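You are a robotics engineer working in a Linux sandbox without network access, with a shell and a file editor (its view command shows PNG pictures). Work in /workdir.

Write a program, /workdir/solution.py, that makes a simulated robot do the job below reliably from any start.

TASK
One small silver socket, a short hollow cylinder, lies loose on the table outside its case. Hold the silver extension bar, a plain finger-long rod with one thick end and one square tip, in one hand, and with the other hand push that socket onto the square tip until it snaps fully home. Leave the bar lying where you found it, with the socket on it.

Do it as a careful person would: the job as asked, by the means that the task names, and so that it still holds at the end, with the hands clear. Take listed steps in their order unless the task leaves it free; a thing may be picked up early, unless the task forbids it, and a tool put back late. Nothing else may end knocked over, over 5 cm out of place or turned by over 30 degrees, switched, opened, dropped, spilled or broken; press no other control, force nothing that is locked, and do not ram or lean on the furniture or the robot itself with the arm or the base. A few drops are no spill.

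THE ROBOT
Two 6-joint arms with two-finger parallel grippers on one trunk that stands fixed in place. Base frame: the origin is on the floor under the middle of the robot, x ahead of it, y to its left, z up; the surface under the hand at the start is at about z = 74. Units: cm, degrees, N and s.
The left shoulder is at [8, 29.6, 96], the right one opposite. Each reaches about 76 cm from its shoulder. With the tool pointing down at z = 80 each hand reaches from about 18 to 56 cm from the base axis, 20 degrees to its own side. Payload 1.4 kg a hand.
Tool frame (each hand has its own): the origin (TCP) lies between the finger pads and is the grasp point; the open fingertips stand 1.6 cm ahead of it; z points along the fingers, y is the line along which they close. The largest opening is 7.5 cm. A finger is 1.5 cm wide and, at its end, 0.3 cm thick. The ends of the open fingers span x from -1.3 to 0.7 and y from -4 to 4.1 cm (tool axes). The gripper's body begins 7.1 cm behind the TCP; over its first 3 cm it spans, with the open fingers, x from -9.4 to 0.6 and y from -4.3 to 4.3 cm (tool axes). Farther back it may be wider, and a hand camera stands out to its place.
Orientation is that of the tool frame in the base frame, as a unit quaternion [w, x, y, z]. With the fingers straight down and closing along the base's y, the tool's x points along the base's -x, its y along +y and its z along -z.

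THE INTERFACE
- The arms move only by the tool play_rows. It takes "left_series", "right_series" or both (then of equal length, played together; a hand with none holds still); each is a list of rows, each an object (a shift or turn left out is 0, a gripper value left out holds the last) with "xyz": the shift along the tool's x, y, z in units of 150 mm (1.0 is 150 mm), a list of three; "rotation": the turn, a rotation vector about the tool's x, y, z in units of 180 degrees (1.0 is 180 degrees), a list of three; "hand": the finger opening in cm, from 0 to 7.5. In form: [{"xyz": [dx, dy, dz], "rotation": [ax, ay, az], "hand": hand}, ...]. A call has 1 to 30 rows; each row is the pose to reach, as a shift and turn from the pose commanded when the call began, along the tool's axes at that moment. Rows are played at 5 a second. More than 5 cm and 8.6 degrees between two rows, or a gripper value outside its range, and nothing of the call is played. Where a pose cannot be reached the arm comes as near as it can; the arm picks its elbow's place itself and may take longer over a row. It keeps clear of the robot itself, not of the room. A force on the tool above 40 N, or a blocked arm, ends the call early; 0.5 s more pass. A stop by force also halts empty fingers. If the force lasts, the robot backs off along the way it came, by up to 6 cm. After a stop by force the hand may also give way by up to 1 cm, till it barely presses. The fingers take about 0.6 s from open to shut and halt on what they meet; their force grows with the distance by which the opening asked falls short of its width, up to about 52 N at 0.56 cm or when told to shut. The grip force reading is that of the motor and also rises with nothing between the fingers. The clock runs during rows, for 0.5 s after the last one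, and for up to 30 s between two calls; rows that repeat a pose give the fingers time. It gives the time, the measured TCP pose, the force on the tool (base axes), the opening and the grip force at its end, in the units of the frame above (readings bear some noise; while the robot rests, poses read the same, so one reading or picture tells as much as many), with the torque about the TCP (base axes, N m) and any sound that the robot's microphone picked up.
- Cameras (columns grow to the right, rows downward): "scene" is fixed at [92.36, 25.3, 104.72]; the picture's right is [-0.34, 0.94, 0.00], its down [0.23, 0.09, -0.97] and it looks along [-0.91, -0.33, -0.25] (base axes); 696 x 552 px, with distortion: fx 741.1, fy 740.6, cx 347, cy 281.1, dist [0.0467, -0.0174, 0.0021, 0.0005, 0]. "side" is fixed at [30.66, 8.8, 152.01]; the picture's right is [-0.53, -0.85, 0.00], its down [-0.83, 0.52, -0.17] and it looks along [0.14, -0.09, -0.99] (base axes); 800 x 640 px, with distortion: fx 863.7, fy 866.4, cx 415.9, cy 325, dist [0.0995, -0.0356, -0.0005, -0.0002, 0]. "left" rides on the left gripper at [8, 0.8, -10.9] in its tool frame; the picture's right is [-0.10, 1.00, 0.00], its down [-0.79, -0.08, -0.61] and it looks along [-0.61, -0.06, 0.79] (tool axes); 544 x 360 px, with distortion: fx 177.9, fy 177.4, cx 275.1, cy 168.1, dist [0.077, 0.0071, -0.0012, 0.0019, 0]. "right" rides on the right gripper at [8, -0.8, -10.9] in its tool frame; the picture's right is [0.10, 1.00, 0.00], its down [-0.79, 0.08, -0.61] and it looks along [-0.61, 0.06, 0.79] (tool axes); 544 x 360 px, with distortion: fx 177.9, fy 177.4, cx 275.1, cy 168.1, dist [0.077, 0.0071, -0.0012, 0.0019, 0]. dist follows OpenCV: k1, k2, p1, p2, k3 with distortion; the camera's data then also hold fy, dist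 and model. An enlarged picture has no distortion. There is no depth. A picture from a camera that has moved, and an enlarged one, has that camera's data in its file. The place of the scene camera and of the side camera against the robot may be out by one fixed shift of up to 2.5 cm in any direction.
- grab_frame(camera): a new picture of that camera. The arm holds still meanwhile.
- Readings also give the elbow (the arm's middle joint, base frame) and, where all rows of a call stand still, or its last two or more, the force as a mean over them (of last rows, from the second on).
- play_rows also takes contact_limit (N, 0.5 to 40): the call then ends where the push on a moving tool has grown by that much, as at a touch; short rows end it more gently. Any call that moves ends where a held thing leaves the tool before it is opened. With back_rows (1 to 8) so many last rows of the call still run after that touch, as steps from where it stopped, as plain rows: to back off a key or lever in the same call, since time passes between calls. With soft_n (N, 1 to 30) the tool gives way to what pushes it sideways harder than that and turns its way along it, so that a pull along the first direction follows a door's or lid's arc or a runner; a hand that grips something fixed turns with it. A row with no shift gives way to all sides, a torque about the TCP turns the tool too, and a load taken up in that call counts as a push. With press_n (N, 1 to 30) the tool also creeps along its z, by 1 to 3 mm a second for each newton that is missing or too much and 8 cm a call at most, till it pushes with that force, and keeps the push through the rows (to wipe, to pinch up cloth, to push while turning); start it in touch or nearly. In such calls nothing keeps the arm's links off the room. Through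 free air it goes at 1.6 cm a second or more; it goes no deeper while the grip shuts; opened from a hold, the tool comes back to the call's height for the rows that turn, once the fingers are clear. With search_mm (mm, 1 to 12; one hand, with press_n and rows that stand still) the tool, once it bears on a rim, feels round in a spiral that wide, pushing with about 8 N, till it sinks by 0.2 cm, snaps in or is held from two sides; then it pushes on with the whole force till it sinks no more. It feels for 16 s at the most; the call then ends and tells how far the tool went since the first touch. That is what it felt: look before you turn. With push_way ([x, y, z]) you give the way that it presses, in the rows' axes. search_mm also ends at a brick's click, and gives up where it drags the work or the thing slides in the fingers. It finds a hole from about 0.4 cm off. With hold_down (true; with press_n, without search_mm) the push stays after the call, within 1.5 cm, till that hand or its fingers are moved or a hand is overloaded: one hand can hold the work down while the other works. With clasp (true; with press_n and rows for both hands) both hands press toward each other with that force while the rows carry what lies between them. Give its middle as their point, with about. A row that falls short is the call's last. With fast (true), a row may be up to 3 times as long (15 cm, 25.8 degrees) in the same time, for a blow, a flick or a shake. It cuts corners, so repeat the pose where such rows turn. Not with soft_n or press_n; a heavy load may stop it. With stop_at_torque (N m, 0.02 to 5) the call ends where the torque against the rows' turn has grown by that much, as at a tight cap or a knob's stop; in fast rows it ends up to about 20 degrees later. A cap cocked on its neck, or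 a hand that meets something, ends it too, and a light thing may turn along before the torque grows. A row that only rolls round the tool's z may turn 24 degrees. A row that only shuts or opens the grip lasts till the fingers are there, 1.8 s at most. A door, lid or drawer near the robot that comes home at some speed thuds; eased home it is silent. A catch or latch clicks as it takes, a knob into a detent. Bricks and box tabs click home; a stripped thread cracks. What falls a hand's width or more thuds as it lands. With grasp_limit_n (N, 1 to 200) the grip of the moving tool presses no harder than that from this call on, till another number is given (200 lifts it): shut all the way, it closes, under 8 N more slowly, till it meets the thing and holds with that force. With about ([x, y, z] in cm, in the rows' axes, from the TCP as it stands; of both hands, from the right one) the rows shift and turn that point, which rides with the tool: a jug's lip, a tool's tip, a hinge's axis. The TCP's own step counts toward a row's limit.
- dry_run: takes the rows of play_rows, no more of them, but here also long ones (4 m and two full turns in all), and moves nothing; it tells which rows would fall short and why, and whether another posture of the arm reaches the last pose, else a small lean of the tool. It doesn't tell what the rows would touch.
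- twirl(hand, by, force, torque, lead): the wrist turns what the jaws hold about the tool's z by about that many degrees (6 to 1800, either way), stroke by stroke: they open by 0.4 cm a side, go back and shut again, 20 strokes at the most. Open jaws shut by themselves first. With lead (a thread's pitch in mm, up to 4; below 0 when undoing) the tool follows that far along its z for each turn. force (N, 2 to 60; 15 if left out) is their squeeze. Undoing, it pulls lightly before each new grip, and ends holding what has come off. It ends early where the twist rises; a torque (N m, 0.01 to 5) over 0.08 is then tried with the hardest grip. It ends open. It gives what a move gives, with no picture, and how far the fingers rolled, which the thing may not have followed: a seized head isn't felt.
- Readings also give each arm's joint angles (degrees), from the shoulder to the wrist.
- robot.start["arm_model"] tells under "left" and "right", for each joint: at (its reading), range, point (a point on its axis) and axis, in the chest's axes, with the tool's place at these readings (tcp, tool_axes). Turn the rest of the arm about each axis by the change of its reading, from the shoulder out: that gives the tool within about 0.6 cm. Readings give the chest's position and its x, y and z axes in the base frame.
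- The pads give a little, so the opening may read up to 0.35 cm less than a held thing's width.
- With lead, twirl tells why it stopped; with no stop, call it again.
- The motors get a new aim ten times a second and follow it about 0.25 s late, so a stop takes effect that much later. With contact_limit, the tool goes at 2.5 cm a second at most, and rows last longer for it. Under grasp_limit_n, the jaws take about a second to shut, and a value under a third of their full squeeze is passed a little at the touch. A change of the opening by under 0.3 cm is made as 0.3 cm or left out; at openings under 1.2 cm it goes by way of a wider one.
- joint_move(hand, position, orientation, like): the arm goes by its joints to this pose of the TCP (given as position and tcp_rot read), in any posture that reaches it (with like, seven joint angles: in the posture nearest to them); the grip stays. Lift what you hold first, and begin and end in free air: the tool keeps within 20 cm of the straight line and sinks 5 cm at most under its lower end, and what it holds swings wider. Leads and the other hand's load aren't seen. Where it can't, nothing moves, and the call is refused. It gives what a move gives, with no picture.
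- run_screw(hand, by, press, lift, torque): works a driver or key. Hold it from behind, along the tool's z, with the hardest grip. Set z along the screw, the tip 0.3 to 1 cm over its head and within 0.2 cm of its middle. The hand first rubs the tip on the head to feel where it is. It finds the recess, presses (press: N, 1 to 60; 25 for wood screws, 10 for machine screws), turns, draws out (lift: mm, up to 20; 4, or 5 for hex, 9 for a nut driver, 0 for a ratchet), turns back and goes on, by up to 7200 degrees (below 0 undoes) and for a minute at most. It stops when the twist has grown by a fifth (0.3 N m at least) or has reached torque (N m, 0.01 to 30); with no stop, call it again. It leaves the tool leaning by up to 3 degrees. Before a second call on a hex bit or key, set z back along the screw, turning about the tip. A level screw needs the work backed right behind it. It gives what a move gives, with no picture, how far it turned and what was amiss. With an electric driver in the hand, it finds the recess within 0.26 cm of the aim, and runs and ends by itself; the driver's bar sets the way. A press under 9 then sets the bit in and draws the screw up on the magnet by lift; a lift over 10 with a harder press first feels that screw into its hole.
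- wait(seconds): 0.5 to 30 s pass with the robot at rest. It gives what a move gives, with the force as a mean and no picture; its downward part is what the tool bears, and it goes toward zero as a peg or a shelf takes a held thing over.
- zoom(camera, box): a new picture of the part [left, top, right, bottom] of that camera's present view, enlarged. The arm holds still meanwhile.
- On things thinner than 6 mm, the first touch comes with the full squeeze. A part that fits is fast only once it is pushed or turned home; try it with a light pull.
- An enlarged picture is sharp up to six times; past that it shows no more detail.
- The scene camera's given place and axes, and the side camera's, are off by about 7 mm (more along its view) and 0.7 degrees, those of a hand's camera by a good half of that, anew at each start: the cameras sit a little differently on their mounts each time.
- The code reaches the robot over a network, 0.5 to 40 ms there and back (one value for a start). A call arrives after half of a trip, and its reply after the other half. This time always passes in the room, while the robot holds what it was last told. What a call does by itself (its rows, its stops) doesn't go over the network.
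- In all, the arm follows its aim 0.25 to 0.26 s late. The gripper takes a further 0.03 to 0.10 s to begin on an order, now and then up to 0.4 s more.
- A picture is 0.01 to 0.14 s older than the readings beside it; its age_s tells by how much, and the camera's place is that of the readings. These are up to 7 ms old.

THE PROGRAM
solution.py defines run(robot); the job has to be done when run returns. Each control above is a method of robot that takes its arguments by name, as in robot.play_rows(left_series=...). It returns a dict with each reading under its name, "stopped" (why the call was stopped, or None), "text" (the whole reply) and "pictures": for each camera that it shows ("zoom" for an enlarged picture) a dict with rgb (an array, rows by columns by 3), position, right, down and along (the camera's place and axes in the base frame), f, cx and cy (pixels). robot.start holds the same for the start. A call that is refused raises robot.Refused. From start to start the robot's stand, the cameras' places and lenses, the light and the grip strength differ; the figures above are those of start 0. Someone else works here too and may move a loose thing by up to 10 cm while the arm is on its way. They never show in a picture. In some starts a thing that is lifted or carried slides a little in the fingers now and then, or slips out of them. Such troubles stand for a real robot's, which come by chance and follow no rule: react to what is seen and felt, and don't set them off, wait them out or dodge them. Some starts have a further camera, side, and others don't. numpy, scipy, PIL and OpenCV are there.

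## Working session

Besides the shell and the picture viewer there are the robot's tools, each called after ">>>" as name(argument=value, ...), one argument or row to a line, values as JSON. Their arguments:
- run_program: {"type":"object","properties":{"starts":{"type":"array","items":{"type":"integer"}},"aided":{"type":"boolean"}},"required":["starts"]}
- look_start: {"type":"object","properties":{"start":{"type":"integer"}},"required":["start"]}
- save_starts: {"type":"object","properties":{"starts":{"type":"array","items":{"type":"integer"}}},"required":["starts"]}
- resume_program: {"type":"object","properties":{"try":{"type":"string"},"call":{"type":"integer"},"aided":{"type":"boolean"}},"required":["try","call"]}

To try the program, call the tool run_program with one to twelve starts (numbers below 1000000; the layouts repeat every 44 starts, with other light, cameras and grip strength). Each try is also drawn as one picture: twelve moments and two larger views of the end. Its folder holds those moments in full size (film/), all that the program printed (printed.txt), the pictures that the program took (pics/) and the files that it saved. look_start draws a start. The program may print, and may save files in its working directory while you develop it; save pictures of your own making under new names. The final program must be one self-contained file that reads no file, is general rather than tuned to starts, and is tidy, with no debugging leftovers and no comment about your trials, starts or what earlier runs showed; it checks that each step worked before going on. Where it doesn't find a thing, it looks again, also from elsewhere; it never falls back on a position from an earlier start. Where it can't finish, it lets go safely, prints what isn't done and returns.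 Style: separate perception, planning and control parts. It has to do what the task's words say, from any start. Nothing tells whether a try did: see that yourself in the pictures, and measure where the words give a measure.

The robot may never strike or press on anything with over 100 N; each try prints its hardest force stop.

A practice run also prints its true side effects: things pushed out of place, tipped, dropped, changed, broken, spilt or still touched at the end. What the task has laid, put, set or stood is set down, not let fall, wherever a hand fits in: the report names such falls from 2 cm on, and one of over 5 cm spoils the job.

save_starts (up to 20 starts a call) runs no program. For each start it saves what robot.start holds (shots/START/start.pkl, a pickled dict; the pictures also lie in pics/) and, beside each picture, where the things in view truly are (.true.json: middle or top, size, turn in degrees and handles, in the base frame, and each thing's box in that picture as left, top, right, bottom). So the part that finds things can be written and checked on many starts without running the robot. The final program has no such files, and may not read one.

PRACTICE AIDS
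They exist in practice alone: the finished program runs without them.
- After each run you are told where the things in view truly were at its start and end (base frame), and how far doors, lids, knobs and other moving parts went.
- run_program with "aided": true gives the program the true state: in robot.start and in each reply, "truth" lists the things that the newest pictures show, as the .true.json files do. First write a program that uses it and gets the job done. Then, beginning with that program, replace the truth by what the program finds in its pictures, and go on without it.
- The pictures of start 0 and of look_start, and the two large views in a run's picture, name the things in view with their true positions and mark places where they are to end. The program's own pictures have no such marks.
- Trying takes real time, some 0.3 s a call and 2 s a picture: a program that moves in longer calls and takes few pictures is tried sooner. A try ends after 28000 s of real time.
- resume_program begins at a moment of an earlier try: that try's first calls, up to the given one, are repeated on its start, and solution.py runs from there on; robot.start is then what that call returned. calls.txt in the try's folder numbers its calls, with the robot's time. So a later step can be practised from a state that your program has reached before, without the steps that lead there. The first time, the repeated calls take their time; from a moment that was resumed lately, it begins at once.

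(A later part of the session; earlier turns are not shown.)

```bash
cd /workdir && cat src/a_geometry.py src/f_pair.py && cat dev/hooks.py dev/rimtest.py
```

```text
"""Push a loose socket onto the square tip of an extension bar, with two arms.

One hand takes the bar by its thick end, the other the socket by its hex end, so that each hand
camera looks along its own part at the other one.  The cameras line the parts up just above the
table, the arms press them together, and the bar is laid back where it was found.

Units are cm, radians and N.  Poses are 4x4 matrices.  A part's frame has its origin in the
part's rear face and its z along the axis, toward the end that mates.
"""
from collections import namedtuple

import cv2
import numpy as np
from scipy.linalg import block_diag
from scipy.spatial.transform import Rotation

HANDS = ("left", "right")
OTHER = {"left": "right", "right": "left"}
SIDE = {"left": 1.0, "right": -1.0}
TABLE_Z = 74.0
DEGREE = np.pi / 180
RANDOM = np.random.default_rng(0)


class Setback(Exception):
    """A step did not work; the job goes on from whatever state things are in."""


# ======================================================================================
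# Geometry
# ======================================================================================

def unit(vector):
    vector = np.asarray(vector, float)
    return vector / np.linalg.norm(vector, axis=-1, keepdims=True)


def least_squares(matrix, wanted):
    return np.linalg.lstsq(matrix, wanted, rcond=None)[0]


def rotation(vector):
    return Rotation.from_rotvec(vector).as_matrix()


def nearest_rotation(axes):
    """The rotation whose columns are nearest to these three axes."""
    left, _, right = np.linalg.svd(np.transpose(axes))
    return left @ right


def turn_between(start, end):
    """Rotation vector, in the outer frame, that takes one orientation to another."""
    return Rotation.from_matrix(end[..., :3, :3] @ np.swapaxes(start[..., :3, :3], -1, -2)).as_rotvec()


def frame(axes=np.eye(3), origin=(0.0, 0.0, 0.0)):
    pose = np.zeros(np.broadcast_shapes(np.shape(axes)[:-2], np.shape(origin)[:-1]) + (4, 4))
    pose[..., :3, :3], pose[..., :3, 3], pose[..., 3, 3] = axes, origin, 1.0
    return pose


def inverse(pose):
    return frame(pose[:3, :3].T, -pose[:3, :3].T @ pose[:3, 3])


def transform(pose, points):
    return np.asarray(points, float) @ pose[:3, :3].T + pose[:3, 3]


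def shifted(pose, shift):
    return frame(pose[..., :3, :3], pose[..., :3, 3] + shift)


def raised(pose, height):
    return shifted(pose, [0.0, 0.0, height])


def screw(angle=0.0, distance=0.0):
    """A turn about z and a shift along it."""
    return frame(rotation(np.multiply.outer(angle, [0.0, 0.0, 1.0])), [0.0, 0.0, distance])


def on_axis(pose, distance):
    return pose[..., :3, 3] + distance * pose[..., :3, 2]


def heading_of(pose):
    return np.arctan2(pose[1, 2], pose[0, 2])


def level_frame(origin, heading):
    """A frame with its z level along the heading and its x straight down."""
    return frame(screw(heading)[..., :3, :3] @ [[0, 0, 1], [0, 1, 0], [-1, 0, 0]], origin)


def nudged(pose, pivot, steps):
    """Poses shifted and turned by steps (n x 6) about the point `pivot` of their own z axis."""
    axes = rotation(steps[..., 3:]) @ pose[..., :3, :3]
    return frame(axes, on_axis(pose, pivot) + steps[..., :3] - pivot * axes[..., 2])


def steps_from(reference, pivot, poses):
    """The reverse of nudged."""
    return np.concatenate([on_axis(poses, pivot) - on_axis(reference, pivot), turn_between(reference, poses)], -1)


def apart(pose, other, lever):
    """How far two poses differ, with a turn counted by what it does at a lever."""
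    return np.linalg.norm(pose[:3, 3] - other[:3, 3]) + lever * np.linalg.norm(turn_between(pose, other))


def spread(pose, across, along, tilt, roll, depth=0.0):
    """Covariance of a part's pose (tilt and roll in degrees; depth along the line from the origin)."""
    axial, ray = np.outer(pose[:3, 2], pose[:3, 2]), unit(pose[:3, 3])
    radial = np.eye(3) - axial
    return block_diag(across ** 2 * radial + along ** 2 * axial + depth ** 2 * np.outer(ray, ray),
                      (tilt ** 2 * radial + roll ** 2 * axial) * DEGREE ** 2)


FACING = frame(np.diag([1.0, -1.0, -1.0]))


# ======================================================================================
# Perception: the two held parts against each other
# ======================================================================================

class Thing:
    """What is known of the bar or the socket."""

    def __init__(self, part, hand):
        self.part, self.hand = part, hand
        self.held = None  # its pose in the tool frame, while it is in the hand
        self.hold = None  # which of the planned holds that is, unless it has slid far from it
        self.place = None  # where it was last known to be


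class Pair:
    """Kalman filter over each part's pose in its hand and the skew between the two arms' readings."""

    SKEW = slice(12, 18)

    def __init__(self, rig, cameras, bar, socket):
        self.rig, self.cameras, self.things = rig, cameras, (bar, socket)
        self.skew = np.eye(4)
        self.covariance = block_diag(*[spread(thing.held, 0.15, 0.25, 2.0, 6.0) for thing in self.things],
                                     np.zeros((6, 6)))
        self.loosen_skew(2.2, 5.0)

    def readings(self):
        return [self.rig.tool(thing.hand) for thing in self.things]

    def changed(self, readings, change):
        held = [nudged(thing.held, 0.0, change[6 * i:6 * i + 6]) for i, thing in enumerate(self.things)]
        face = frame(origin=on_axis(self.skew @ readings[1] @ self.things[1].held, SOCKET.length))
        return held, nudged(face, 0.0, change[self.SKEW]) @ inverse(face) @ self.skew

    def poses(self, readings, change=np.zeros(18)):
        """Both tools and both parts, in the frame that the bar's arm reads."""
        held, skew = self.changed(readings, change)
        tools = [readings[0], skew @ readings[1]]
        return tools, [tool @ pose for tool, pose in zip(tools, held)]

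    def face(self):
        """The socket's face as seen from the end of the tip, and the quarter turn nearest to its roll."""
        _, (bar, socket) = self.poses(self.readings())
        face = inverse(bar @ screw(0.0, BAR.length)) @ socket @ screw(0.0, SOCKET.length) @ FACING
        return face, np.round(np.arctan2(face[1, 0], face[0, 0]) / (np.pi / 2)) * np.pi / 2

    def misfit(self):
        """Shift (two sideways, then the gap) and turn of the socket against the tip, in the bar's axes."""
        face, quarter = self.face()
        return steps_from(screw(quarter), 0.0, face)

    def socket_tool(self, gap):
        """The pose to be read from the socket's arm when the socket is in line, at this gap."""
        bar, socket = self.things
        face = self.rig.tool(bar.hand) @ bar.held @ screw(self.face()[1], BAR.length + gap)
        return inverse(self.skew) @ face @ FACING @ screw(0.0, -SOCKET.length) @ inverse(socket.held)

    def sliding(self, index):
        """The covariance of a part's sliding between the flat pads."""
        block, covariance = slice(6 * index, 6 * index + 6), np.zeros((18, 18))
        covariance[block, block] = np.diag(np.square([0.4, 0.0, 0.4, 0.0, 6 * DEGREE, 0.0]))
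        covariance[block, block] += spread(self.things[index].held, 0.03, 0.03, 0.5, 8.0)
        return covariance

    def loosen_skew(self, shift, turn):
        self.covariance[self.SKEW, self.SKEW] += np.diag([shift ** 2] * 3 + [(turn * DEGREE) ** 2] * 3)

    def doubt(self):
        """How far the other hand's part may lie from where it is expected."""
        return np.sqrt(self.covariance[self.SKEW, self.SKEW].diagonal()[:3].max())

    def pictures(self, readings):
        """For each camera, a picture of each part: a single one where that is sharp enough."""
        tools, parts = self.poses(readings)
        pictures = {}
        for viewer, thing in enumerate(self.things):
            camera, far = self.cameras[thing.hand], self.things[1 - viewer].part.length
            own = transform(inverse(tools[viewer]) @ parts[viewer], [[0, 0, 0], [0, 0, thing.part.length]])
            other = transform(inverse(tools[viewer]) @ parts[1 - viewer], [[0, 0, far], [0, 0, max(0.0, far - 4)]])
            margin = 1.15 + 2 * self.doubt()
            middle, magnification = camera.framing(np.vstack([own, other]), 1.15)
            if magnification > 3.5 and margin < 2.0:
                pictures[viewer, 0] = pictures[viewer, 1] = camera.zoom(middle, magnification)
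            else:
                pictures[viewer, viewer] = camera.zoom(*camera.framing(own, 1.3))
                pictures[viewer, 1 - viewer] = camera.zoom(*camera.framing(other, margin))
        return pictures

    def blockers(self, readings, viewer, index):
        """Tells which points of a camera's frame lie in the fingers or in the other part."""
        tools, parts = self.poses(readings)
        eye = tools[viewer] @ self.cameras[self.things[viewer].hand].mount
        fingers = [Fingers(self.rig.opening(thing.hand)) for thing in self.things]

        def hides(points, pose):
            moved = parts[index] @ inverse(pose)
            frames = [eye, eye] if viewer == index else [moved if i == index else eye for i in (0, 1)]
            hidden = self.things[1 - index].part.contains(transform(inverse(parts[1 - index]) @ eye, points))
            for i in (0, 1):
                margin = 0.15 if i == viewer != index else 0.04  # or their outline would pass for the far part's
                hidden |= fingers[i].contains(transform(inverse(tools[i]) @ frames[i], points), margin)
            return hidden
        return hides

    def sight(self, picture, readings, viewer, index, rolls=(0.0,)):
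        """Fits one part in one camera's picture, takes the result into the filter and gives its score."""
        thing, mount = self.things[index], self.cameras[self.things[viewer].hand].mount
        pivot, hides = (0.0 if viewer == index else thing.part.length), self.blockers(readings, viewer, index)

        def predicted(change):
            tools, parts = self.poses(readings, change)
            return inverse(tools[viewer] @ mount) @ parts[index]

        expected = predicted(np.zeros(18))
        jacobian = steps_from(expected, pivot, np.array([predicted(step) for step in 1e-4 * np.eye(18)])).T / 1e-4
        rough = 0.0 if viewer == index else self.doubt()  # a fit after a wide search is a rough one
        noise = spread(expected, 0.01, 0.01, 0.2 + rough, 0.5 + rough, 0.05 + 0.2 * rough)
        prior = jacobian @ self.covariance @ jacobian.T + noise
        fit, roll = fit_shape(picture, thing.part, expected, prior, pivot, hides, rolls)
        if viewer == index:
            loose = prior + jacobian @ self.sliding(index) @ jacobian.T
            slid, _ = fit_shape(picture, thing.part, expected, loose, pivot, hides)
            if slid.score > fit.score + 0.1:
                self.covariance = self.covariance + self.sliding(index)
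                fit, prior = slid, loose
        if fit.score > SEEN:
            thing.held = thing.held @ screw(roll)
            certainty = np.linalg.inv(prior)
            error = np.linalg.inv(fit.information + 1e-6 * certainty) + noise
            gain = self.covariance @ jacobian.T @ certainty
            held, self.skew = self.changed(readings, gain @ steps_from(expected @ screw(roll), pivot, fit.pose))
            self.things[0].held, self.things[1].held = held
            covariance = self.covariance - gain @ (prior - np.linalg.inv(np.linalg.inv(error) + certainty)) @ gain.T
            self.covariance = (covariance + covariance.T) / 2
        return fit.score

    def state(self):
        return self.things[0].held, self.things[1].held, self.skew, self.covariance.copy()

    def restore(self, state):
        self.things[0].held, self.things[1].held, self.skew, covariance = state
        self.covariance = covariance.copy()

    def look(self, square_rolls=(0.0,)):
        """Updates all from both cameras; either one is tried as the first to find the other hand's part."""
        rolls = (square_rolls, (0.0,))
        for _ in range(3):
            readings = self.readings()
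            self.covariance += (self.sliding(0) + self.sliding(1)) / 300
            pictures = self.pictures(readings)
            own = [self.sight(pictures[i, i], readings, i, i) for i in (0, 1)]
            before, trials = self.state(), []
            for viewers in ((0, 1), (1, 0)):
                across = {i: self.sight(pictures[i, 1 - i], readings, i, 1 - i, rolls[i]) for i in viewers}
                if min(own) > SEEN and across[0] > (SEEN if across[1] > SEEN else CLEARLY_SEEN):
                    trials.append((across[0] + across[1], self.state()))
                self.restore(before)
            if trials:
                self.restore(max(trials, key=lambda trial: trial[0])[1])
                return
            self.loosen_skew(0.5, 1.5)
        raise Setback("the two parts are not seen together")


# ---- development hooks
import pickle, time, sys, builtins
np.set_printoptions(precision=2, suppress=True, linewidth=200)
LOG = []
def log(*a):
    LOG.append(' '.join(str(x) for x in a)); open('log.txt', 'a').write(LOG[-1] + '\n')
class Proxy:
    def __init__(s, robot, calls=0):
        s._r = robot; s.calls = calls; s.start = robot.start; s.Refused = robot.Refused; s.truth = {}; s.clock = 0; s.trace = []
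    def __getattr__(s, name):
        f = getattr(s._r, name)
        def call(**kw):
            r = f(**kw); s.calls += 1; s.clock = r.get('clock', s.clock)
            for t in r.get('truth') or []:
                if t['name'] in ('extension bar', '10 mm socket'): s.truth[t['name']] = t
            if name == 'zoom' and r.get('truth'):
                tt = [(t['name'][:3], t.get('centre'), t.get('yaw'), t.get('tilt')) for t in r['truth'] if t['name'] in ('extension bar', '10 mm socket')]
                if tt: log(f'  truth #{s.calls} t={s.clock}', tt)
            ex = [l for l in r['text'].split('\n') if l and not l.startswith(('left_', 'right_', 'clock', 'chest', 'right joints allow', 'left joints allow'))]
            if name != 'zoom':
                s.trace.append((s.calls, {k: v for k, v in r.items() if k not in ('pictures', 'truth', 'text')}))
                if ex or r['stopped']: log(f'#{s.calls} t={s.clock}', r['stopped'], [e[:200] for e in ex])
            return r
        return call
PX = [None]
_fit_shape = fit_shape
_Picture_init = Picture.__init__
def _pinit(self, data): _Picture_init(self, data); self.call = PX[0].calls if PX[0] else 0
Picture.__init__ = _pinit
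def resumed(robot, path):
    import re
    PX[0] = Proxy(robot, int(re.search(r'state_(\d+)', path).group(1))); st = Unpick(open('/workdir/runs/' + path, 'rb')).load(); JOB[0] = st[0]; return st
def fit_shape(picture, shape, expected, covariance, pivot=0.0, hides=None, rolls=(0.0,), horizon=False):
    t = time.process_time(); fit, roll = _fit_shape(picture, shape, expected, covariance, pivot, hides, rolls, horizon)
    if not hasattr(picture, 'fits'): picture.fits = []
    picture.fits.append((shape, fit, hides))
    im = cv2.resize(cv2.cvtColor(picture.rgb, cv2.COLOR_RGB2BGR), None, fx=1.5, fy=1.5, interpolation=cv2.INTER_CUBIC)
    best = {}
    for sh, f, h in picture.fits:
        k = getattr(sh, 'name', 'fingers')
        if k not in best or f.score > best[k][1].score: best[k] = (sh, f, h)
    for i, (sh, f, h) in enumerate(best.values()):
        e = Search(picture, sh, f.pose, np.eye(6), 0, h, False).edges(f.pose)
        for p in picture.pixels(transform(f.pose, e.points)):
            if np.abs(p).max() < 5000: cv2.circle(im, tuple(int(v) for v in ((p + .5) * 1.5 - .5) * 4), 4, (0, 255, 0) if i == 0 else (0, 0, 255), -1, cv2.LINE_AA, 2)
    cv2.putText(im, ' '.join(f'{f.score:.2f}' for _, f, _ in picture.fits), (5, 530), 0, .9, (255, 0, 255), 2)
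    cv2.imwrite(f'o{picture.call:03d}.jpg', im)
    d = steps_from(expected @ screw(roll), pivot, fit.pose)
    log(f'  fit #{picture.call} {getattr(shape, "name", "fingers")} {fit.score:.2f} roll {np.degrees(roll):.0f} d {d[:3]} {np.degrees(d[3:]).round(1)}')
    return fit, roll
_spots = glinting_spots
def glinting_spots(picture, eye, part, *a, **k):
    S = _spots(picture, eye, part, *a, **k); log(f'  spots #{PX[0].calls} {part.name}', [p[:2].tolist() for p in S]); return S
def brief(pair):
    m = pair.misfit(); return f'{m[:3]} {np.degrees(m[3:]).round(1)}'
_look = Pair.look
def look(self, *a, **k):
    before = brief(self)
    try: _look(self, *a, **k)
    finally: log(f' look #{PX[0].calls} {before} -> {brief(self)}')
Pair.look = look
class Pick(pickle.Pickler):
    def persistent_id(s, o):
        if isinstance(o, Proxy): return 'robot'
        for n in ('BAR', 'SOCKET', 'FITTED_BAR'):
            if o is globals()[n]: return n
        if isinstance(o, type) and globals().get(o.__name__) is o: return o.__name__
class Unpick(pickle.Unpickler):
    def persistent_load(s, n): return PX[0] if n == 'robot' else globals()[n]
def checkpoint(name, *state):
    try: Pick(open(f'state_{PX[0].calls}_{name}.pkl', 'wb')).dump(state)
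    except Exception as e: log('no checkpoint', repr(e))
JOB = [None]
_job_init = Job.__init__
def _ji(self, robot): _job_init(self, robot); JOB[0] = self
Job.__init__ = _ji
def traced(cls, name):
    f = getattr(cls, name)
    def g(self, *a, **k):
        log(f'{name} #{PX[0].calls} t={PX[0].clock}', getattr(self, 'hand', '')); checkpoint(name, JOB[0], self, *a)
        r = f(self, *a, **k)
        if name == 'check_hold' and self.thing.held is not None:
            d = steps_from(hold_pose(self.thing.part), 0, unrolled(self.thing.held)); log('  held', self.hand, d[:3], np.degrees(d[3:]).round(1), 'roll', round(np.degrees(roll_in_hand(self.thing.held))), self.thing.hold and HOLDS.index(self.thing.hold))
        return r
    setattr(cls, name, g)
for _c, _ns in ((Handler, 'take check_hold lay_down'), (Joiner, 'meet engage press_home'), (Job, 'take_stock put_back')):
    for _n in _ns.split(): traced(_c, _n)
def print(*a): log('PRINT', f'#{PX[0].calls}', *a); builtins.print(*[str(x)[:90] for x in a])
_run = run
def run(robot):
    PX[0] = Proxy(robot)
    try: _run(PX[0])
    finally:
        pickle.dump(PX[0].trace, open('trace.pkl', 'wb')); log('end', PX[0].calls, PX[0].clock, 'cpu', round(time.process_time()))
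CUR = [None]
_pressing_init = Pressing.__init__
def _pi(self, rig, pair): _pressing_init(self, rig, pair); CUR[0] = (self, pair); self.fresh = False; log('  pressing from', brief(pair))
Pressing.__init__ = _pi
_paths = Pressing.paths
def _pp(self, *legs): self.fresh = True; self.legs = legs; return _paths(self, *legs)
Pressing.paths = _pp
_play = Rig.play
def _pl(self, *a, **k):
    _play(self, *a, **k)
    if CUR[0] and CUR[0][0].fresh:
        pr, pair = CUR[0]; pr.fresh = False
        log(f'  press #{PX[0].calls} F {pr.last[:3]} trim {pr.trim[3:6]} -> {brief(pair)}')
Rig.play = _pl

_engage0 = Joiner.engage
_land0 = Joiner.land
def _land(self):
    r = _land0(self); log('RIM', round(r, 2)); return r
Joiner.land = _land
DONE = []
def engage(self):
    if not DONE:
        DONE.append(1); rim = self.land(); o = self.OFFSET
        m = self.press(touch(10, 3.5, offset=o), touch(3, 5.0, offset=o), touch(3, 8.0, offset=o), touch(2, 8.0, offset=o), touch(4, 2.5, offset=o), touch(2, 2.5, offset=o))
        log('RIMTEST', round(m[2] - rim, 2), m[:3]); self.press(touch(8, gap=1.5, offset=o))
    _engage0(self)
Joiner.engage = engage
```

```bash
cd /workdir && cat src/b_shapes.py src/c_fit.py src/d_camera.py src/e_search.py
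```

```text
# ======================================================================================
# Perception: the shapes that are looked for
# ======================================================================================

Edges = namedtuple("Edges", "points tangents weights")


def circle_edge(radius, z, weight, count=32):
    angle = np.arange(count) * 2 * np.pi / count
    cos, sin = np.cos(angle), np.sin(angle)
    return Edges(np.c_[radius * cos, radius * sin, np.full(count, z)], np.c_[-sin, cos, 0 * cos],
                 np.full(count, weight))


def line_edge(start, end, weight, count):
    start, end = np.array(start, float), np.array(end, float)
    share = (np.arange(count)[:, None] + 0.5) / count
    return Edges(start + share * (end - start), np.tile(unit(end - start), (count, 1)), np.full(count, weight))


def corners(half_width, z, sides):
    angle = (np.arange(sides) + 0.5) * 2 * np.pi / sides
    radius = np.broadcast_to(half_width, 2) / np.cos(np.pi / sides)
    return np.c_[radius[0] * np.cos(angle), radius[1] * np.sin(angle), np.full(sides, z)]


def polygon_edges(half_width, z, sides, weight):
    points = corners(half_width, z, sides)
    return [line_edge(points[i - 1], points[i], weight, 24 // sides) for i in range(sides)]


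def joined(edges):
    return Edges(*(np.concatenate(column) for column in zip(*edges)))


class Part:
    """A turned part: its profile (z, radius), its sharp edges and perhaps a square tip."""

    RAY_STEPS = np.r_[0.06, 0.1, np.arange(0.2, 3, 0.12), np.arange(3, 20, 0.3)][:, None]

    def __init__(self, name, profile, edges, period, tip=None):
        self.name, self.profile, self.tip = name, np.array(profile, float), tip
        self.period = period  # roll within which either end shows all its looks
        self.radius = self.profile[0, 1]
        self.length = tip[2] if tip else self.profile[-1, 0]
        if tip:
            half, start, end = tip
            edges = edges + polygon_edges(half, end, 4, 1.3) + polygon_edges(half, start, 4, 0.6)
            edges += [line_edge(a, b, 1.0, 5) for a, b in zip(corners(half, start, 4), corners(half, end, 4))]
        self.sharp = joined(edges)

    def rolls(self):
        """Rolls to try where the roll is not known."""
        return np.arange(0, self.period - 1e-6, 15 * DEGREE)

    def contains(self, points, margin=-0.025):
        z, radius = points[..., 2], np.hypot(points[..., 0], points[..., 1])
        inside = (z > -margin) & (z < self.profile[-1, 0] + margin) & (radius < np.interp(z, *self.profile.T) + margin)
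        if self.tip:
            half, start, end = self.tip
            inside |= (z > start) & (z < end + margin) & (np.abs(points[..., :2]).max(-1) < half + margin)
        return inside

    def side_lines(self, eye, up):
        """The outline of the round side and, if it is known which way is up, the horizon mirrored in it."""
        bearing, distance = np.arctan2(eye[1], eye[0]), np.hypot(eye[0], eye[1])
        for (z0, r0), (z1, r1) in zip(self.profile[:-1], self.profile[1:]):
            grazing = (r0 + (r1 - r0) / (z1 - z0) * (eye[2] - z0)) / distance
            if abs(grazing) < 1 and z1 - z0 > 0.12:
                lines = [(side * np.arccos(grazing), 0.6) for side in (1, -1)]
                if up is not None and z1 - z0 > 1.0:
                    zenith = np.angle(complex(*up[:2]) / complex(*eye[:2]))
                    lines += [(zenith / 2 + side * np.pi / 4, 0.4) for side in (1, -1)]
                for angle, weight in lines:
                    cos, sin = np.cos(bearing + angle), np.sin(bearing + angle)
                    yield line_edge([r0 * cos, r0 * sin, z0], [r1 * cos, r1 * sin, z1], weight,
                                    max(1, int((z1 - z0) / 0.2)))

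    def edges(self, eye, hides=None, up=None):
        """The edges that show from the eye; `hides` tells which points lie inside other things."""
        points, tangents, weights = joined([self.sharp, *self.side_lines(eye, up)])
        rays = unit(eye - points)
        way = points[:, None] + rays[:, None] * self.RAY_STEPS
        free = ~(self.contains(way) | (hides(way) if hides else False)).any(1)
        points, tangents, weights, rays = points[free], tangents[free], weights[free], rays[free]
        apart = np.linalg.norm(rays[:, None] - rays, axis=2) * np.linalg.norm(eye)
        runs = unit(np.cross(tangents, rays) + 1e-9)
        crowding = (np.exp(-(apart / 0.11) ** 2) * (runs @ runs.T) ** 8).sum(1)
        return Edges(points, tangents, 1.3 * weights / np.maximum(crowding, 1.0))

    def streaks(self, eye):
        """Lines along the side that faces the eye: reflections on polished metal run that way."""
        z, angle = np.meshgrid(np.linspace(0.3, self.profile[-1, 0] - 0.3, 8), np.linspace(-0.6, 0.6, 5))
        z, angle = z.ravel(), angle.ravel() + np.arctan2(eye[1], eye[0])
        radius = np.interp(z, *self.profile.T)
        return Edges(np.c_[radius * np.cos(angle), radius * np.sin(angle), z], np.tile([0, 0, 1.0], (40, 1)), np.ones(40))


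class Fingers:
    """The two fingers in the tool frame."""

    def __init__(self, opening):
        self.half = opening / 2

    def contains(self, points, margin=0.04):
        x, y, back = points[..., 0], np.abs(points[..., 1]) - self.half, 1.6 - points[..., 2]
        thickness = 0.3 + 0.195 * back + 0.25 * np.maximum(back - 2.8, 0)
        return ((back > -margin) & (x < 0.57 + margin) & (x > -0.52 - 0.91 * back - margin)
                & (y > -margin) & (y < thickness + margin))

    def edges(self, *_):
        lines = [([0.57, 0.36, 1.3], [0.57, 0.83, -1.1], 14), ([-0.7, 0, 1.4], [-2.25, 0, -0.3], 12),
                 ([0.3, 0, 1.6], [-0.45, 0, 1.6], 4), ([0.52, 0.08, 1.55], [0.52, 0.22, 1.55], 3)]
        outward = np.array([0, self.half, 0])
        return joined([line_edge((start + outward) * [1, side, 1], (end + outward) * [1, side, 1], 1.0, count)
                       for start, end, count in lines for side in (1, -1)])


BAR_PROFILE = [(0, 0.83), (1.77, 0.83), (2.15, 0.605), (6.38, 0.605), (6.47, 0.485)]
BAR_EDGES = [circle_edge(0.81, 0, 1.0), circle_edge(0.83, 1.29, 0.7), *polygon_edges((0.475, 0.52), 0, 4, 1.3)]
BAR = Part("bar", BAR_PROFILE, BAR_EDGES, np.pi, tip=(0.47, 6.47, 7.5))
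SOCKET = Part("socket", [(0, 0.805), (1.33, 0.805), (1.43, 0.815), (2.5, 0.815)],
              [circle_edge(0.775, 0, 1.0), circle_edge(0.76, 1.38, 0.7), circle_edge(0.79, 2.5, 1.0),
               *polygon_edges(0.54, 0, 6, 1.3), *polygon_edges((0.468, 0.515), 2.5, 4, 1.3)], np.pi / 2)
HEX_ROLLS = np.arange(3) * np.pi / 3  # the hex end leaves these open for the square end
SEATED_GAP = -1.0  # from the end of the tip to the socket's face, when the socket is home
FITTED_BAR = Part("bar with its socket", BAR_PROFILE + [(6.5, 0.815), (9.0, 0.805)],
                  BAR_EDGES + [circle_edge(0.79, 6.5, 1.0), circle_edge(0.8, 7.62, 0.7), circle_edge(0.775, 9.0, 1.0)],
                  np.pi)


# ======================================================================================
# Perception: fitting a shape to the edges in a picture
# ======================================================================================

Fit = namedtuple("Fit", "pose score information")
NO_FIT = Fit(np.eye(4), 0.0, np.zeros((6, 6)))


class Picture:
    """An undistorted picture, as a field of edge directions that does not depend on the light."""

    def __init__(self, data):
        self.rgb, self.focal, self.centre = data["rgb"], data["f"], np.array([data["cx"], data["cy"]])
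        self.up = np.array([data[axis][2] for axis in ("right", "down", "along")])
        image = 16 * np.sqrt(cv2.GaussianBlur(self.rgb.astype(np.float32), (0, 0), 1.0) + 10)
        dx, dy = cv2.Sobel(image, -1, 1, 0, scale=1 / 8), cv2.Sobel(image, -1, 0, 1, scale=1 / 8)
        cos, sin = (dx * dx - dy * dy).mean(2), (2 * dx * dy).mean(2)
        energy = np.hypot(cos, sin) + 1e-9
        cos, sin, slope = cos / energy, sin / energy, np.sqrt(energy)
        noise = max(0.8, 3 * np.percentile(slope, 30))
        weight = slope / (noise + 0.6 * slope + 0.9 * cv2.GaussianBlur(slope, (0, 0), 3))
        field = weight[..., None] * np.dstack([cos, sin, cos * cos - sin * sin, 2 * cos * sin])
        self.fields = {0: field.astype(np.float32)}

    def field(self, blur):
        if blur not in self.fields:
            self.fields[blur] = cv2.GaussianBlur(self.fields[0], (0, 0), blur) * np.float32(np.hypot(1, blur / 2))
        return self.fields[blur]

    def pixels(self, points):
        return points[..., :2] / points[..., 2:] * self.focal + self.centre

    def project(self, edges, poses):
        """Edge points in the camera frame, their pixels and their normals in the picture."""
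        axes = np.swapaxes(poses[:, :3, :3], 1, 2)
        points, tangents = edges.points @ axes + poses[:, None, :3, 3], edges.tangents @ axes
        run = unit(tangents[..., :2] - points[..., :2] / points[..., 2:] * tangents[..., 2:] + 1e-12)
        return points, self.pixels(points), run[..., ::-1] * [-1, 1]

    def strength(self, pixels, normals, blur):
        """How clearly an edge with this normal runs through each pixel."""
        cos, sin = normals[..., 0] ** 2 - normals[..., 1] ** 2, 2 * normals[..., 0] * normals[..., 1]
        places = pixels.reshape(-1, *pixels.shape[-2:]).astype(np.float32)
        found = cv2.remap(self.field(blur), places, None, cv2.INTER_LINEAR).reshape(pixels.shape[:-1] + (4,))
        return (0.6 * (found[..., 0] * cos + found[..., 1] * sin)
                + 0.4 * (found[..., 2] * (cos * cos - sin * sin) + found[..., 3] * 2 * cos * sin))

    def scores(self, edges, poses, blur=0):
        if len(edges.points) == 0:
            return np.zeros(len(poses))
        _, pixels, normals = self.project(edges, poses)
        return self.strength(pixels, normals, blur) @ edges.weights / max(edges.weights.sum(), 25.0)


class Search:
    """Finds a shape near an expected pose (camera frame), within a covariance about the pivot."""

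    CHAINS = 24

    def __init__(self, picture, shape, expected, covariance, pivot, hides, horizon):
        self.picture, self.shape, self.expected, self.pivot = picture, shape, expected, pivot
        self.covariance, self.prior = covariance, np.linalg.inv(covariance + 1e-10 * np.eye(6))
        self.hides = hides  # for points in the camera frame
        self.horizon = horizon  # whether the shape is free to mirror the table's horizon

    def edges(self, pose):
        hides = self.hides and (lambda points: self.hides(transform(pose, points), pose))
        return self.shape.edges(inverse(pose)[:3, 3], hides, self.picture.up @ pose[:3, :3] if self.horizon else None)

    def merit(self, edges, poses, blur):
        steps = steps_from(self.expected, self.pivot, poses)
        return self.picture.scores(edges, poses, blur) - 0.004 * ((steps @ self.prior) * steps).sum(1)

    def best(self, edges, poses, blur, count):
        return poses[np.argsort(-self.merit(edges, poses, blur))[:count]]

    def climb(self, edges, poses, widths):
        """Gauss-Newton steps that pull each edge point onto the picture's edge within a width."""
        offsets = np.linspace(-2, 2, 9)[:, None]
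        for width in widths:
            points, pixels, normals = self.picture.project(edges, poses)
            across = pixels[:, None] + width * offsets[..., None] * normals[:, None]
            pull = self.picture.strength(across, normals[:, None], 0 if width < 2.5 else 1.5 if width < 5 else 4)
            pull = np.maximum(pull, 0) ** 3 * np.exp(-offsets ** 2 / 2)
            total = pull.sum(1) + 1e-9
            miss = width * (pull * offsets).sum(1) / total
            depth = points[..., 2:]
            slope = np.concatenate([normals, -(normals * points[..., :2]).sum(-1, keepdims=True) / depth], -1)
            slope *= self.picture.focal / depth
            jacobian = np.concatenate([slope, np.cross(points - on_axis(poses, self.pivot)[:, None], slope)], -1)
            trust = edges.weights * total / (total + 0.15) / (2 * width) ** 2
            weighted = np.swapaxes(jacobian * trust[..., None], 1, 2)
            information = weighted @ jacobian
            away = steps_from(self.expected, self.pivot, poses)
            steps = np.linalg.solve(information + self.prior, 1.5 * weighted @ miss[..., None] - self.prior @ away[..., None])
            poses = nudged(poses, self.pivot, steps[..., 0])
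        return poses, information

    def scan(self):
        """Rough poses: a grid across the line of sight, then random depths and tilts."""
        edges, place = self.edges(self.expected), on_axis(self.expected, self.pivot)
        if len(edges.points) < 8 or place[2] < 3.0:
            return []
        ray = unit(place)
        sideways = unit(np.cross([0, 1, 0], ray))
        plane = np.array([sideways, np.cross(ray, sideways)])
        pitch = 4 * place[2] / self.picture.focal
        reach = 2.5 * np.sqrt(np.diag(plane @ self.covariance[:3, :3] @ plane.T))
        nx, ny = np.minimum(reach / pitch, 40).astype(int) + 1
        grid = np.mgrid[-nx:nx + 1, -ny:ny + 1].reshape(2, -1).T * pitch @ plane
        poses = self.best(edges, shifted(self.expected, grid), 4, 12)
        steps = RANDOM.multivariate_normal(np.zeros(6), self.covariance, 600)
        jitter = RANDOM.normal(0, min(pitch / 2, reach.min() / 2.5), (600, 2)) @ plane
        steps[:, :3] = np.outer(steps[:, :3] @ ray, ray) + jitter
        steps[:12] = 0
        poses = self.best(edges, nudged(poses[np.arange(600) % len(poses)], self.pivot, steps), 4, self.CHAINS)
        return self.best(edges, self.climb(edges, poses, (6, 6, 4, 4, 3, 3, 2, 2))[0], 1.5, 2)

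    def polish(self, pose):
        edges = self.edges(pose)
        if len(edges.points) < 8:
            return NO_FIT._replace(pose=pose)
        scatter = np.linalg.inv(self.climb(edges, pose[None], (2,))[1][0] / 40 + self.prior)
        steps = RANDOM.multivariate_normal(np.zeros(6), (scatter + scatter.T) / 2, self.CHAINS)
        steps[0] = 0
        poses, information = self.climb(edges, nudged(pose, self.pivot, steps), (2.4, 2.4, 2, 2, 1.5, 1.5, 1.2, 1.2, 1.2))
        merits = self.merit(edges, poses, 0)
        best = merits.argmax()
        return Fit(poses[best], float(merits[best]), information[best])


def fit_shape(picture, shape, expected, covariance, pivot=0.0, hides=None, rolls=(0.0,), horizon=False):
    """The best fit over the given rolls, and the roll that it started from."""
    rough = []
    for roll in rolls:
        search = Search(picture, shape, expected @ screw(roll), covariance, pivot, hides, horizon)
        rough += [(search.merit(search.edges(pose), pose[None], 1.5)[0], roll, search, pose) for pose in search.scan()]
    fits = [(search.polish(pose), roll) for _, roll, search, pose in sorted(rough, key=lambda r: -r[0])[:4]]
    return max(fits, key=lambda f: f[0].score, default=(NO_FIT._replace(pose=expected), 0.0))


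def streakiness(picture, part, poses):
    """A bonus for each of some nearby poses, as far as the picture's streaks run along the part."""
    return 0.4 * picture.scores(part.streaks(inverse(poses[len(poses) // 2])[:3, 3]), poses)
# ======================================================================================
# Perception: the hand cameras
# ======================================================================================

SEEN, CLEARLY_SEEN = 0.33, 0.45  # scores from which a fit counts as the thing itself


class Camera:
    """A hand's camera.  Poses that go in and out are in that hand's tool frame."""

    SHARPEST = 6.0

    def __init__(self, robot, hand, tool):
        data = robot.start["pictures"][hand]
        self.robot, self.hand, self.calibration_score = robot, hand, SEEN
        axes = nearest_rotation([data["right"], data["down"], data["along"]])
        self.mount = self.given_mount = inverse(tool) @ frame(axes, data["position"])
        self.size = np.array(data["rgb"].shape[1::-1], float)
        self.matrix = np.array([[data["f"], 0, data["cx"]], [0, data.get("fy", data["f"]), data["cy"]], [0, 0, 1]])
        self.distortion = np.array(data.get("dist", np.zeros(5)), float)

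    def framing(self, points, margin):
        """The middle and the magnification of a picture that shows these points."""
        points = transform(inverse(self.mount), points)
        pixels = cv2.projectPoints(points, np.zeros(3), np.zeros(3), self.matrix, self.distortion)[0][:, 0]
        border = margin * self.matrix[0, 0] / np.maximum(points[:, 2:], 1.0)
        low, high = (pixels - border).min(0), (pixels + border).max(0)
        return (low + high) / 2, np.clip((self.size / (high - low)).min(), 1.0, self.SHARPEST)

    def zoom(self, middle, magnification):
        half = self.size / 2 / magnification
        middle = np.clip(middle, half, self.size - half)
        reply = self.robot.zoom(camera=self.hand, box=np.r_[middle - half, middle + half].tolist())
        return Picture(reply["pictures"]["zoom"])

    def look_at(self, part, pose, margin):
        return self.zoom(*self.framing(transform(pose, [[0, 0, 0], [0, 0, part.length]]), margin))

    def calibrate(self, opening):
        """Corrects the camera's place on the hand from where it sees the open fingers; the clearest view counts."""
        picture = self.zoom(*self.framing([[0, opening / 2, 1.6], [0, -opening / 2, 1.6], [0, 0, -1.5]], 2.2))
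        expected = inverse(self.given_mount)
        fit, _ = fit_shape(picture, Fingers(opening), expected, spread(expected, 0.5, 0.5, 0.1, 0.1))
        if fit.score > self.calibration_score:
            self.mount, self.calibration_score = inverse(fit.pose), fit.score

    def locate(self, picture, part, poses, opening, doubt, rolls=(0.0,)):
        """The best fit of a part near one of some poses; doubt gives the arguments of spread."""
        def hides(points, _):
            return Fingers(opening).contains(transform(self.mount, points))

        fits = [fit_shape(picture, part, expected, spread(expected, *doubt), part.length / 2, hides, rolls, True)[0]
                for expected in inverse(self.mount) @ poses]
        fit = max(fits, key=lambda fit: fit.score + streakiness(picture, part, fit.pose[None])[0])
        return fit._replace(pose=self.mount @ fit.pose)
# ======================================================================================
# Perception: a part somewhere on the table
# ======================================================================================

def lying_at(part, middle, heading):
    """The pose of a part that lies on the table with its middle over this point."""
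    return level_frame([middle[0], middle[1], TABLE_Z + part.radius], heading) @ screw(0.0, -part.length / 2)


def reversed_pose(part, pose):
    """The pose of the part in the same place, end for end."""
    return pose @ screw(0.0, part.length) @ FACING


def levelled(part, pose):
    """The pose turned about the part's middle till the part lies level."""
    return level_frame(on_axis(pose, part.length / 2), heading_of(pose)) @ screw(0.0, -part.length / 2)


def glinting_spots(picture, eye, part, count=3):
    """Points of the table with a patch of sharp contrasts of the part's size, and plain table around it."""
    image = np.log(cv2.GaussianBlur(picture.rgb.astype(np.float32).mean(2), (0, 0), 1.0) + 15)
    slope = np.hypot(cv2.Sobel(image, -1, 1, 0), cv2.Sobel(image, -1, 0, 1)) / 8
    busy = cv2.GaussianBlur(np.clip((slope - 4 * np.median(slope)) / 0.03, 0, 1), (0, 0), 1.5)
    x, y = np.mgrid[18:74:0.25, -45:45:0.25]
    table = np.dstack([x, y, np.full_like(x, TABLE_Z + part.radius)])
    points = transform(inverse(eye), table)
    points[..., 2] = np.maximum(points[..., 2], 0.1)
    busy = cv2.remap(busy, picture.pixels(points).astype(np.float32), None, cv2.INTER_LINEAR, borderValue=0.2)
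    u, v = np.mgrid[-7:7.1:0.25, -7:7.1:0.25]
    scores = np.zeros_like(busy)
    for heading in np.arange(0, np.pi, np.pi / 16):
        along, across = u * np.cos(heading) + v * np.sin(heading), v * np.cos(heading) - u * np.sin(heading)
        distance = np.hypot(np.maximum(np.abs(along) - part.length / 2 + 0.7, 0), across)
        inside, ring = distance < 0.7, np.abs(distance - 2.3) < 0.5
        scores = np.maximum(scores, cv2.filter2D(busy, -1, inside / inside.sum() - 1.3 * ring / ring.sum()))
    spots = []
    while len(spots) < count and scores.max() > 0.35:
        spots.append(table[np.unravel_index(scores.argmax(), scores.shape)])
        scores[np.linalg.norm(table - spots[-1], axis=2) < part.length / 2 + 1.5] = 0
    return spots


def rough_poses(picture, eye, part, middle, count=4):
    """The likeliest poses of a part that lies near a point of the table, over all headings."""
    shifts = np.c_[np.mgrid[-1.35:1.4:0.15, -1.35:1.4:0.15].reshape(2, -1).T, np.zeros(19 * 19)]
    trials = []
    for heading in np.arange(0, 2 * np.pi, min(0.2, 0.7 / part.length)):
        pose = lying_at(part, middle, heading)
        edges, poses = part.edges(transform(inverse(pose), eye[:3, 3])), inverse(eye) @ shifted(pose, shifts)
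        scores = picture.scores(edges, poses, 4) + streakiness(picture, part, poses)
        trials.append((scores.max(), eye @ poses[scores.argmax()]))
    best = []
    for _, pose in sorted(trials, key=lambda trial: -trial[0]):
        if all(pose[:3, 2] @ other[:3, 2] < np.cos(20 * DEGREE) for other in best):
            best.append(pose)
    return best[:count]
```

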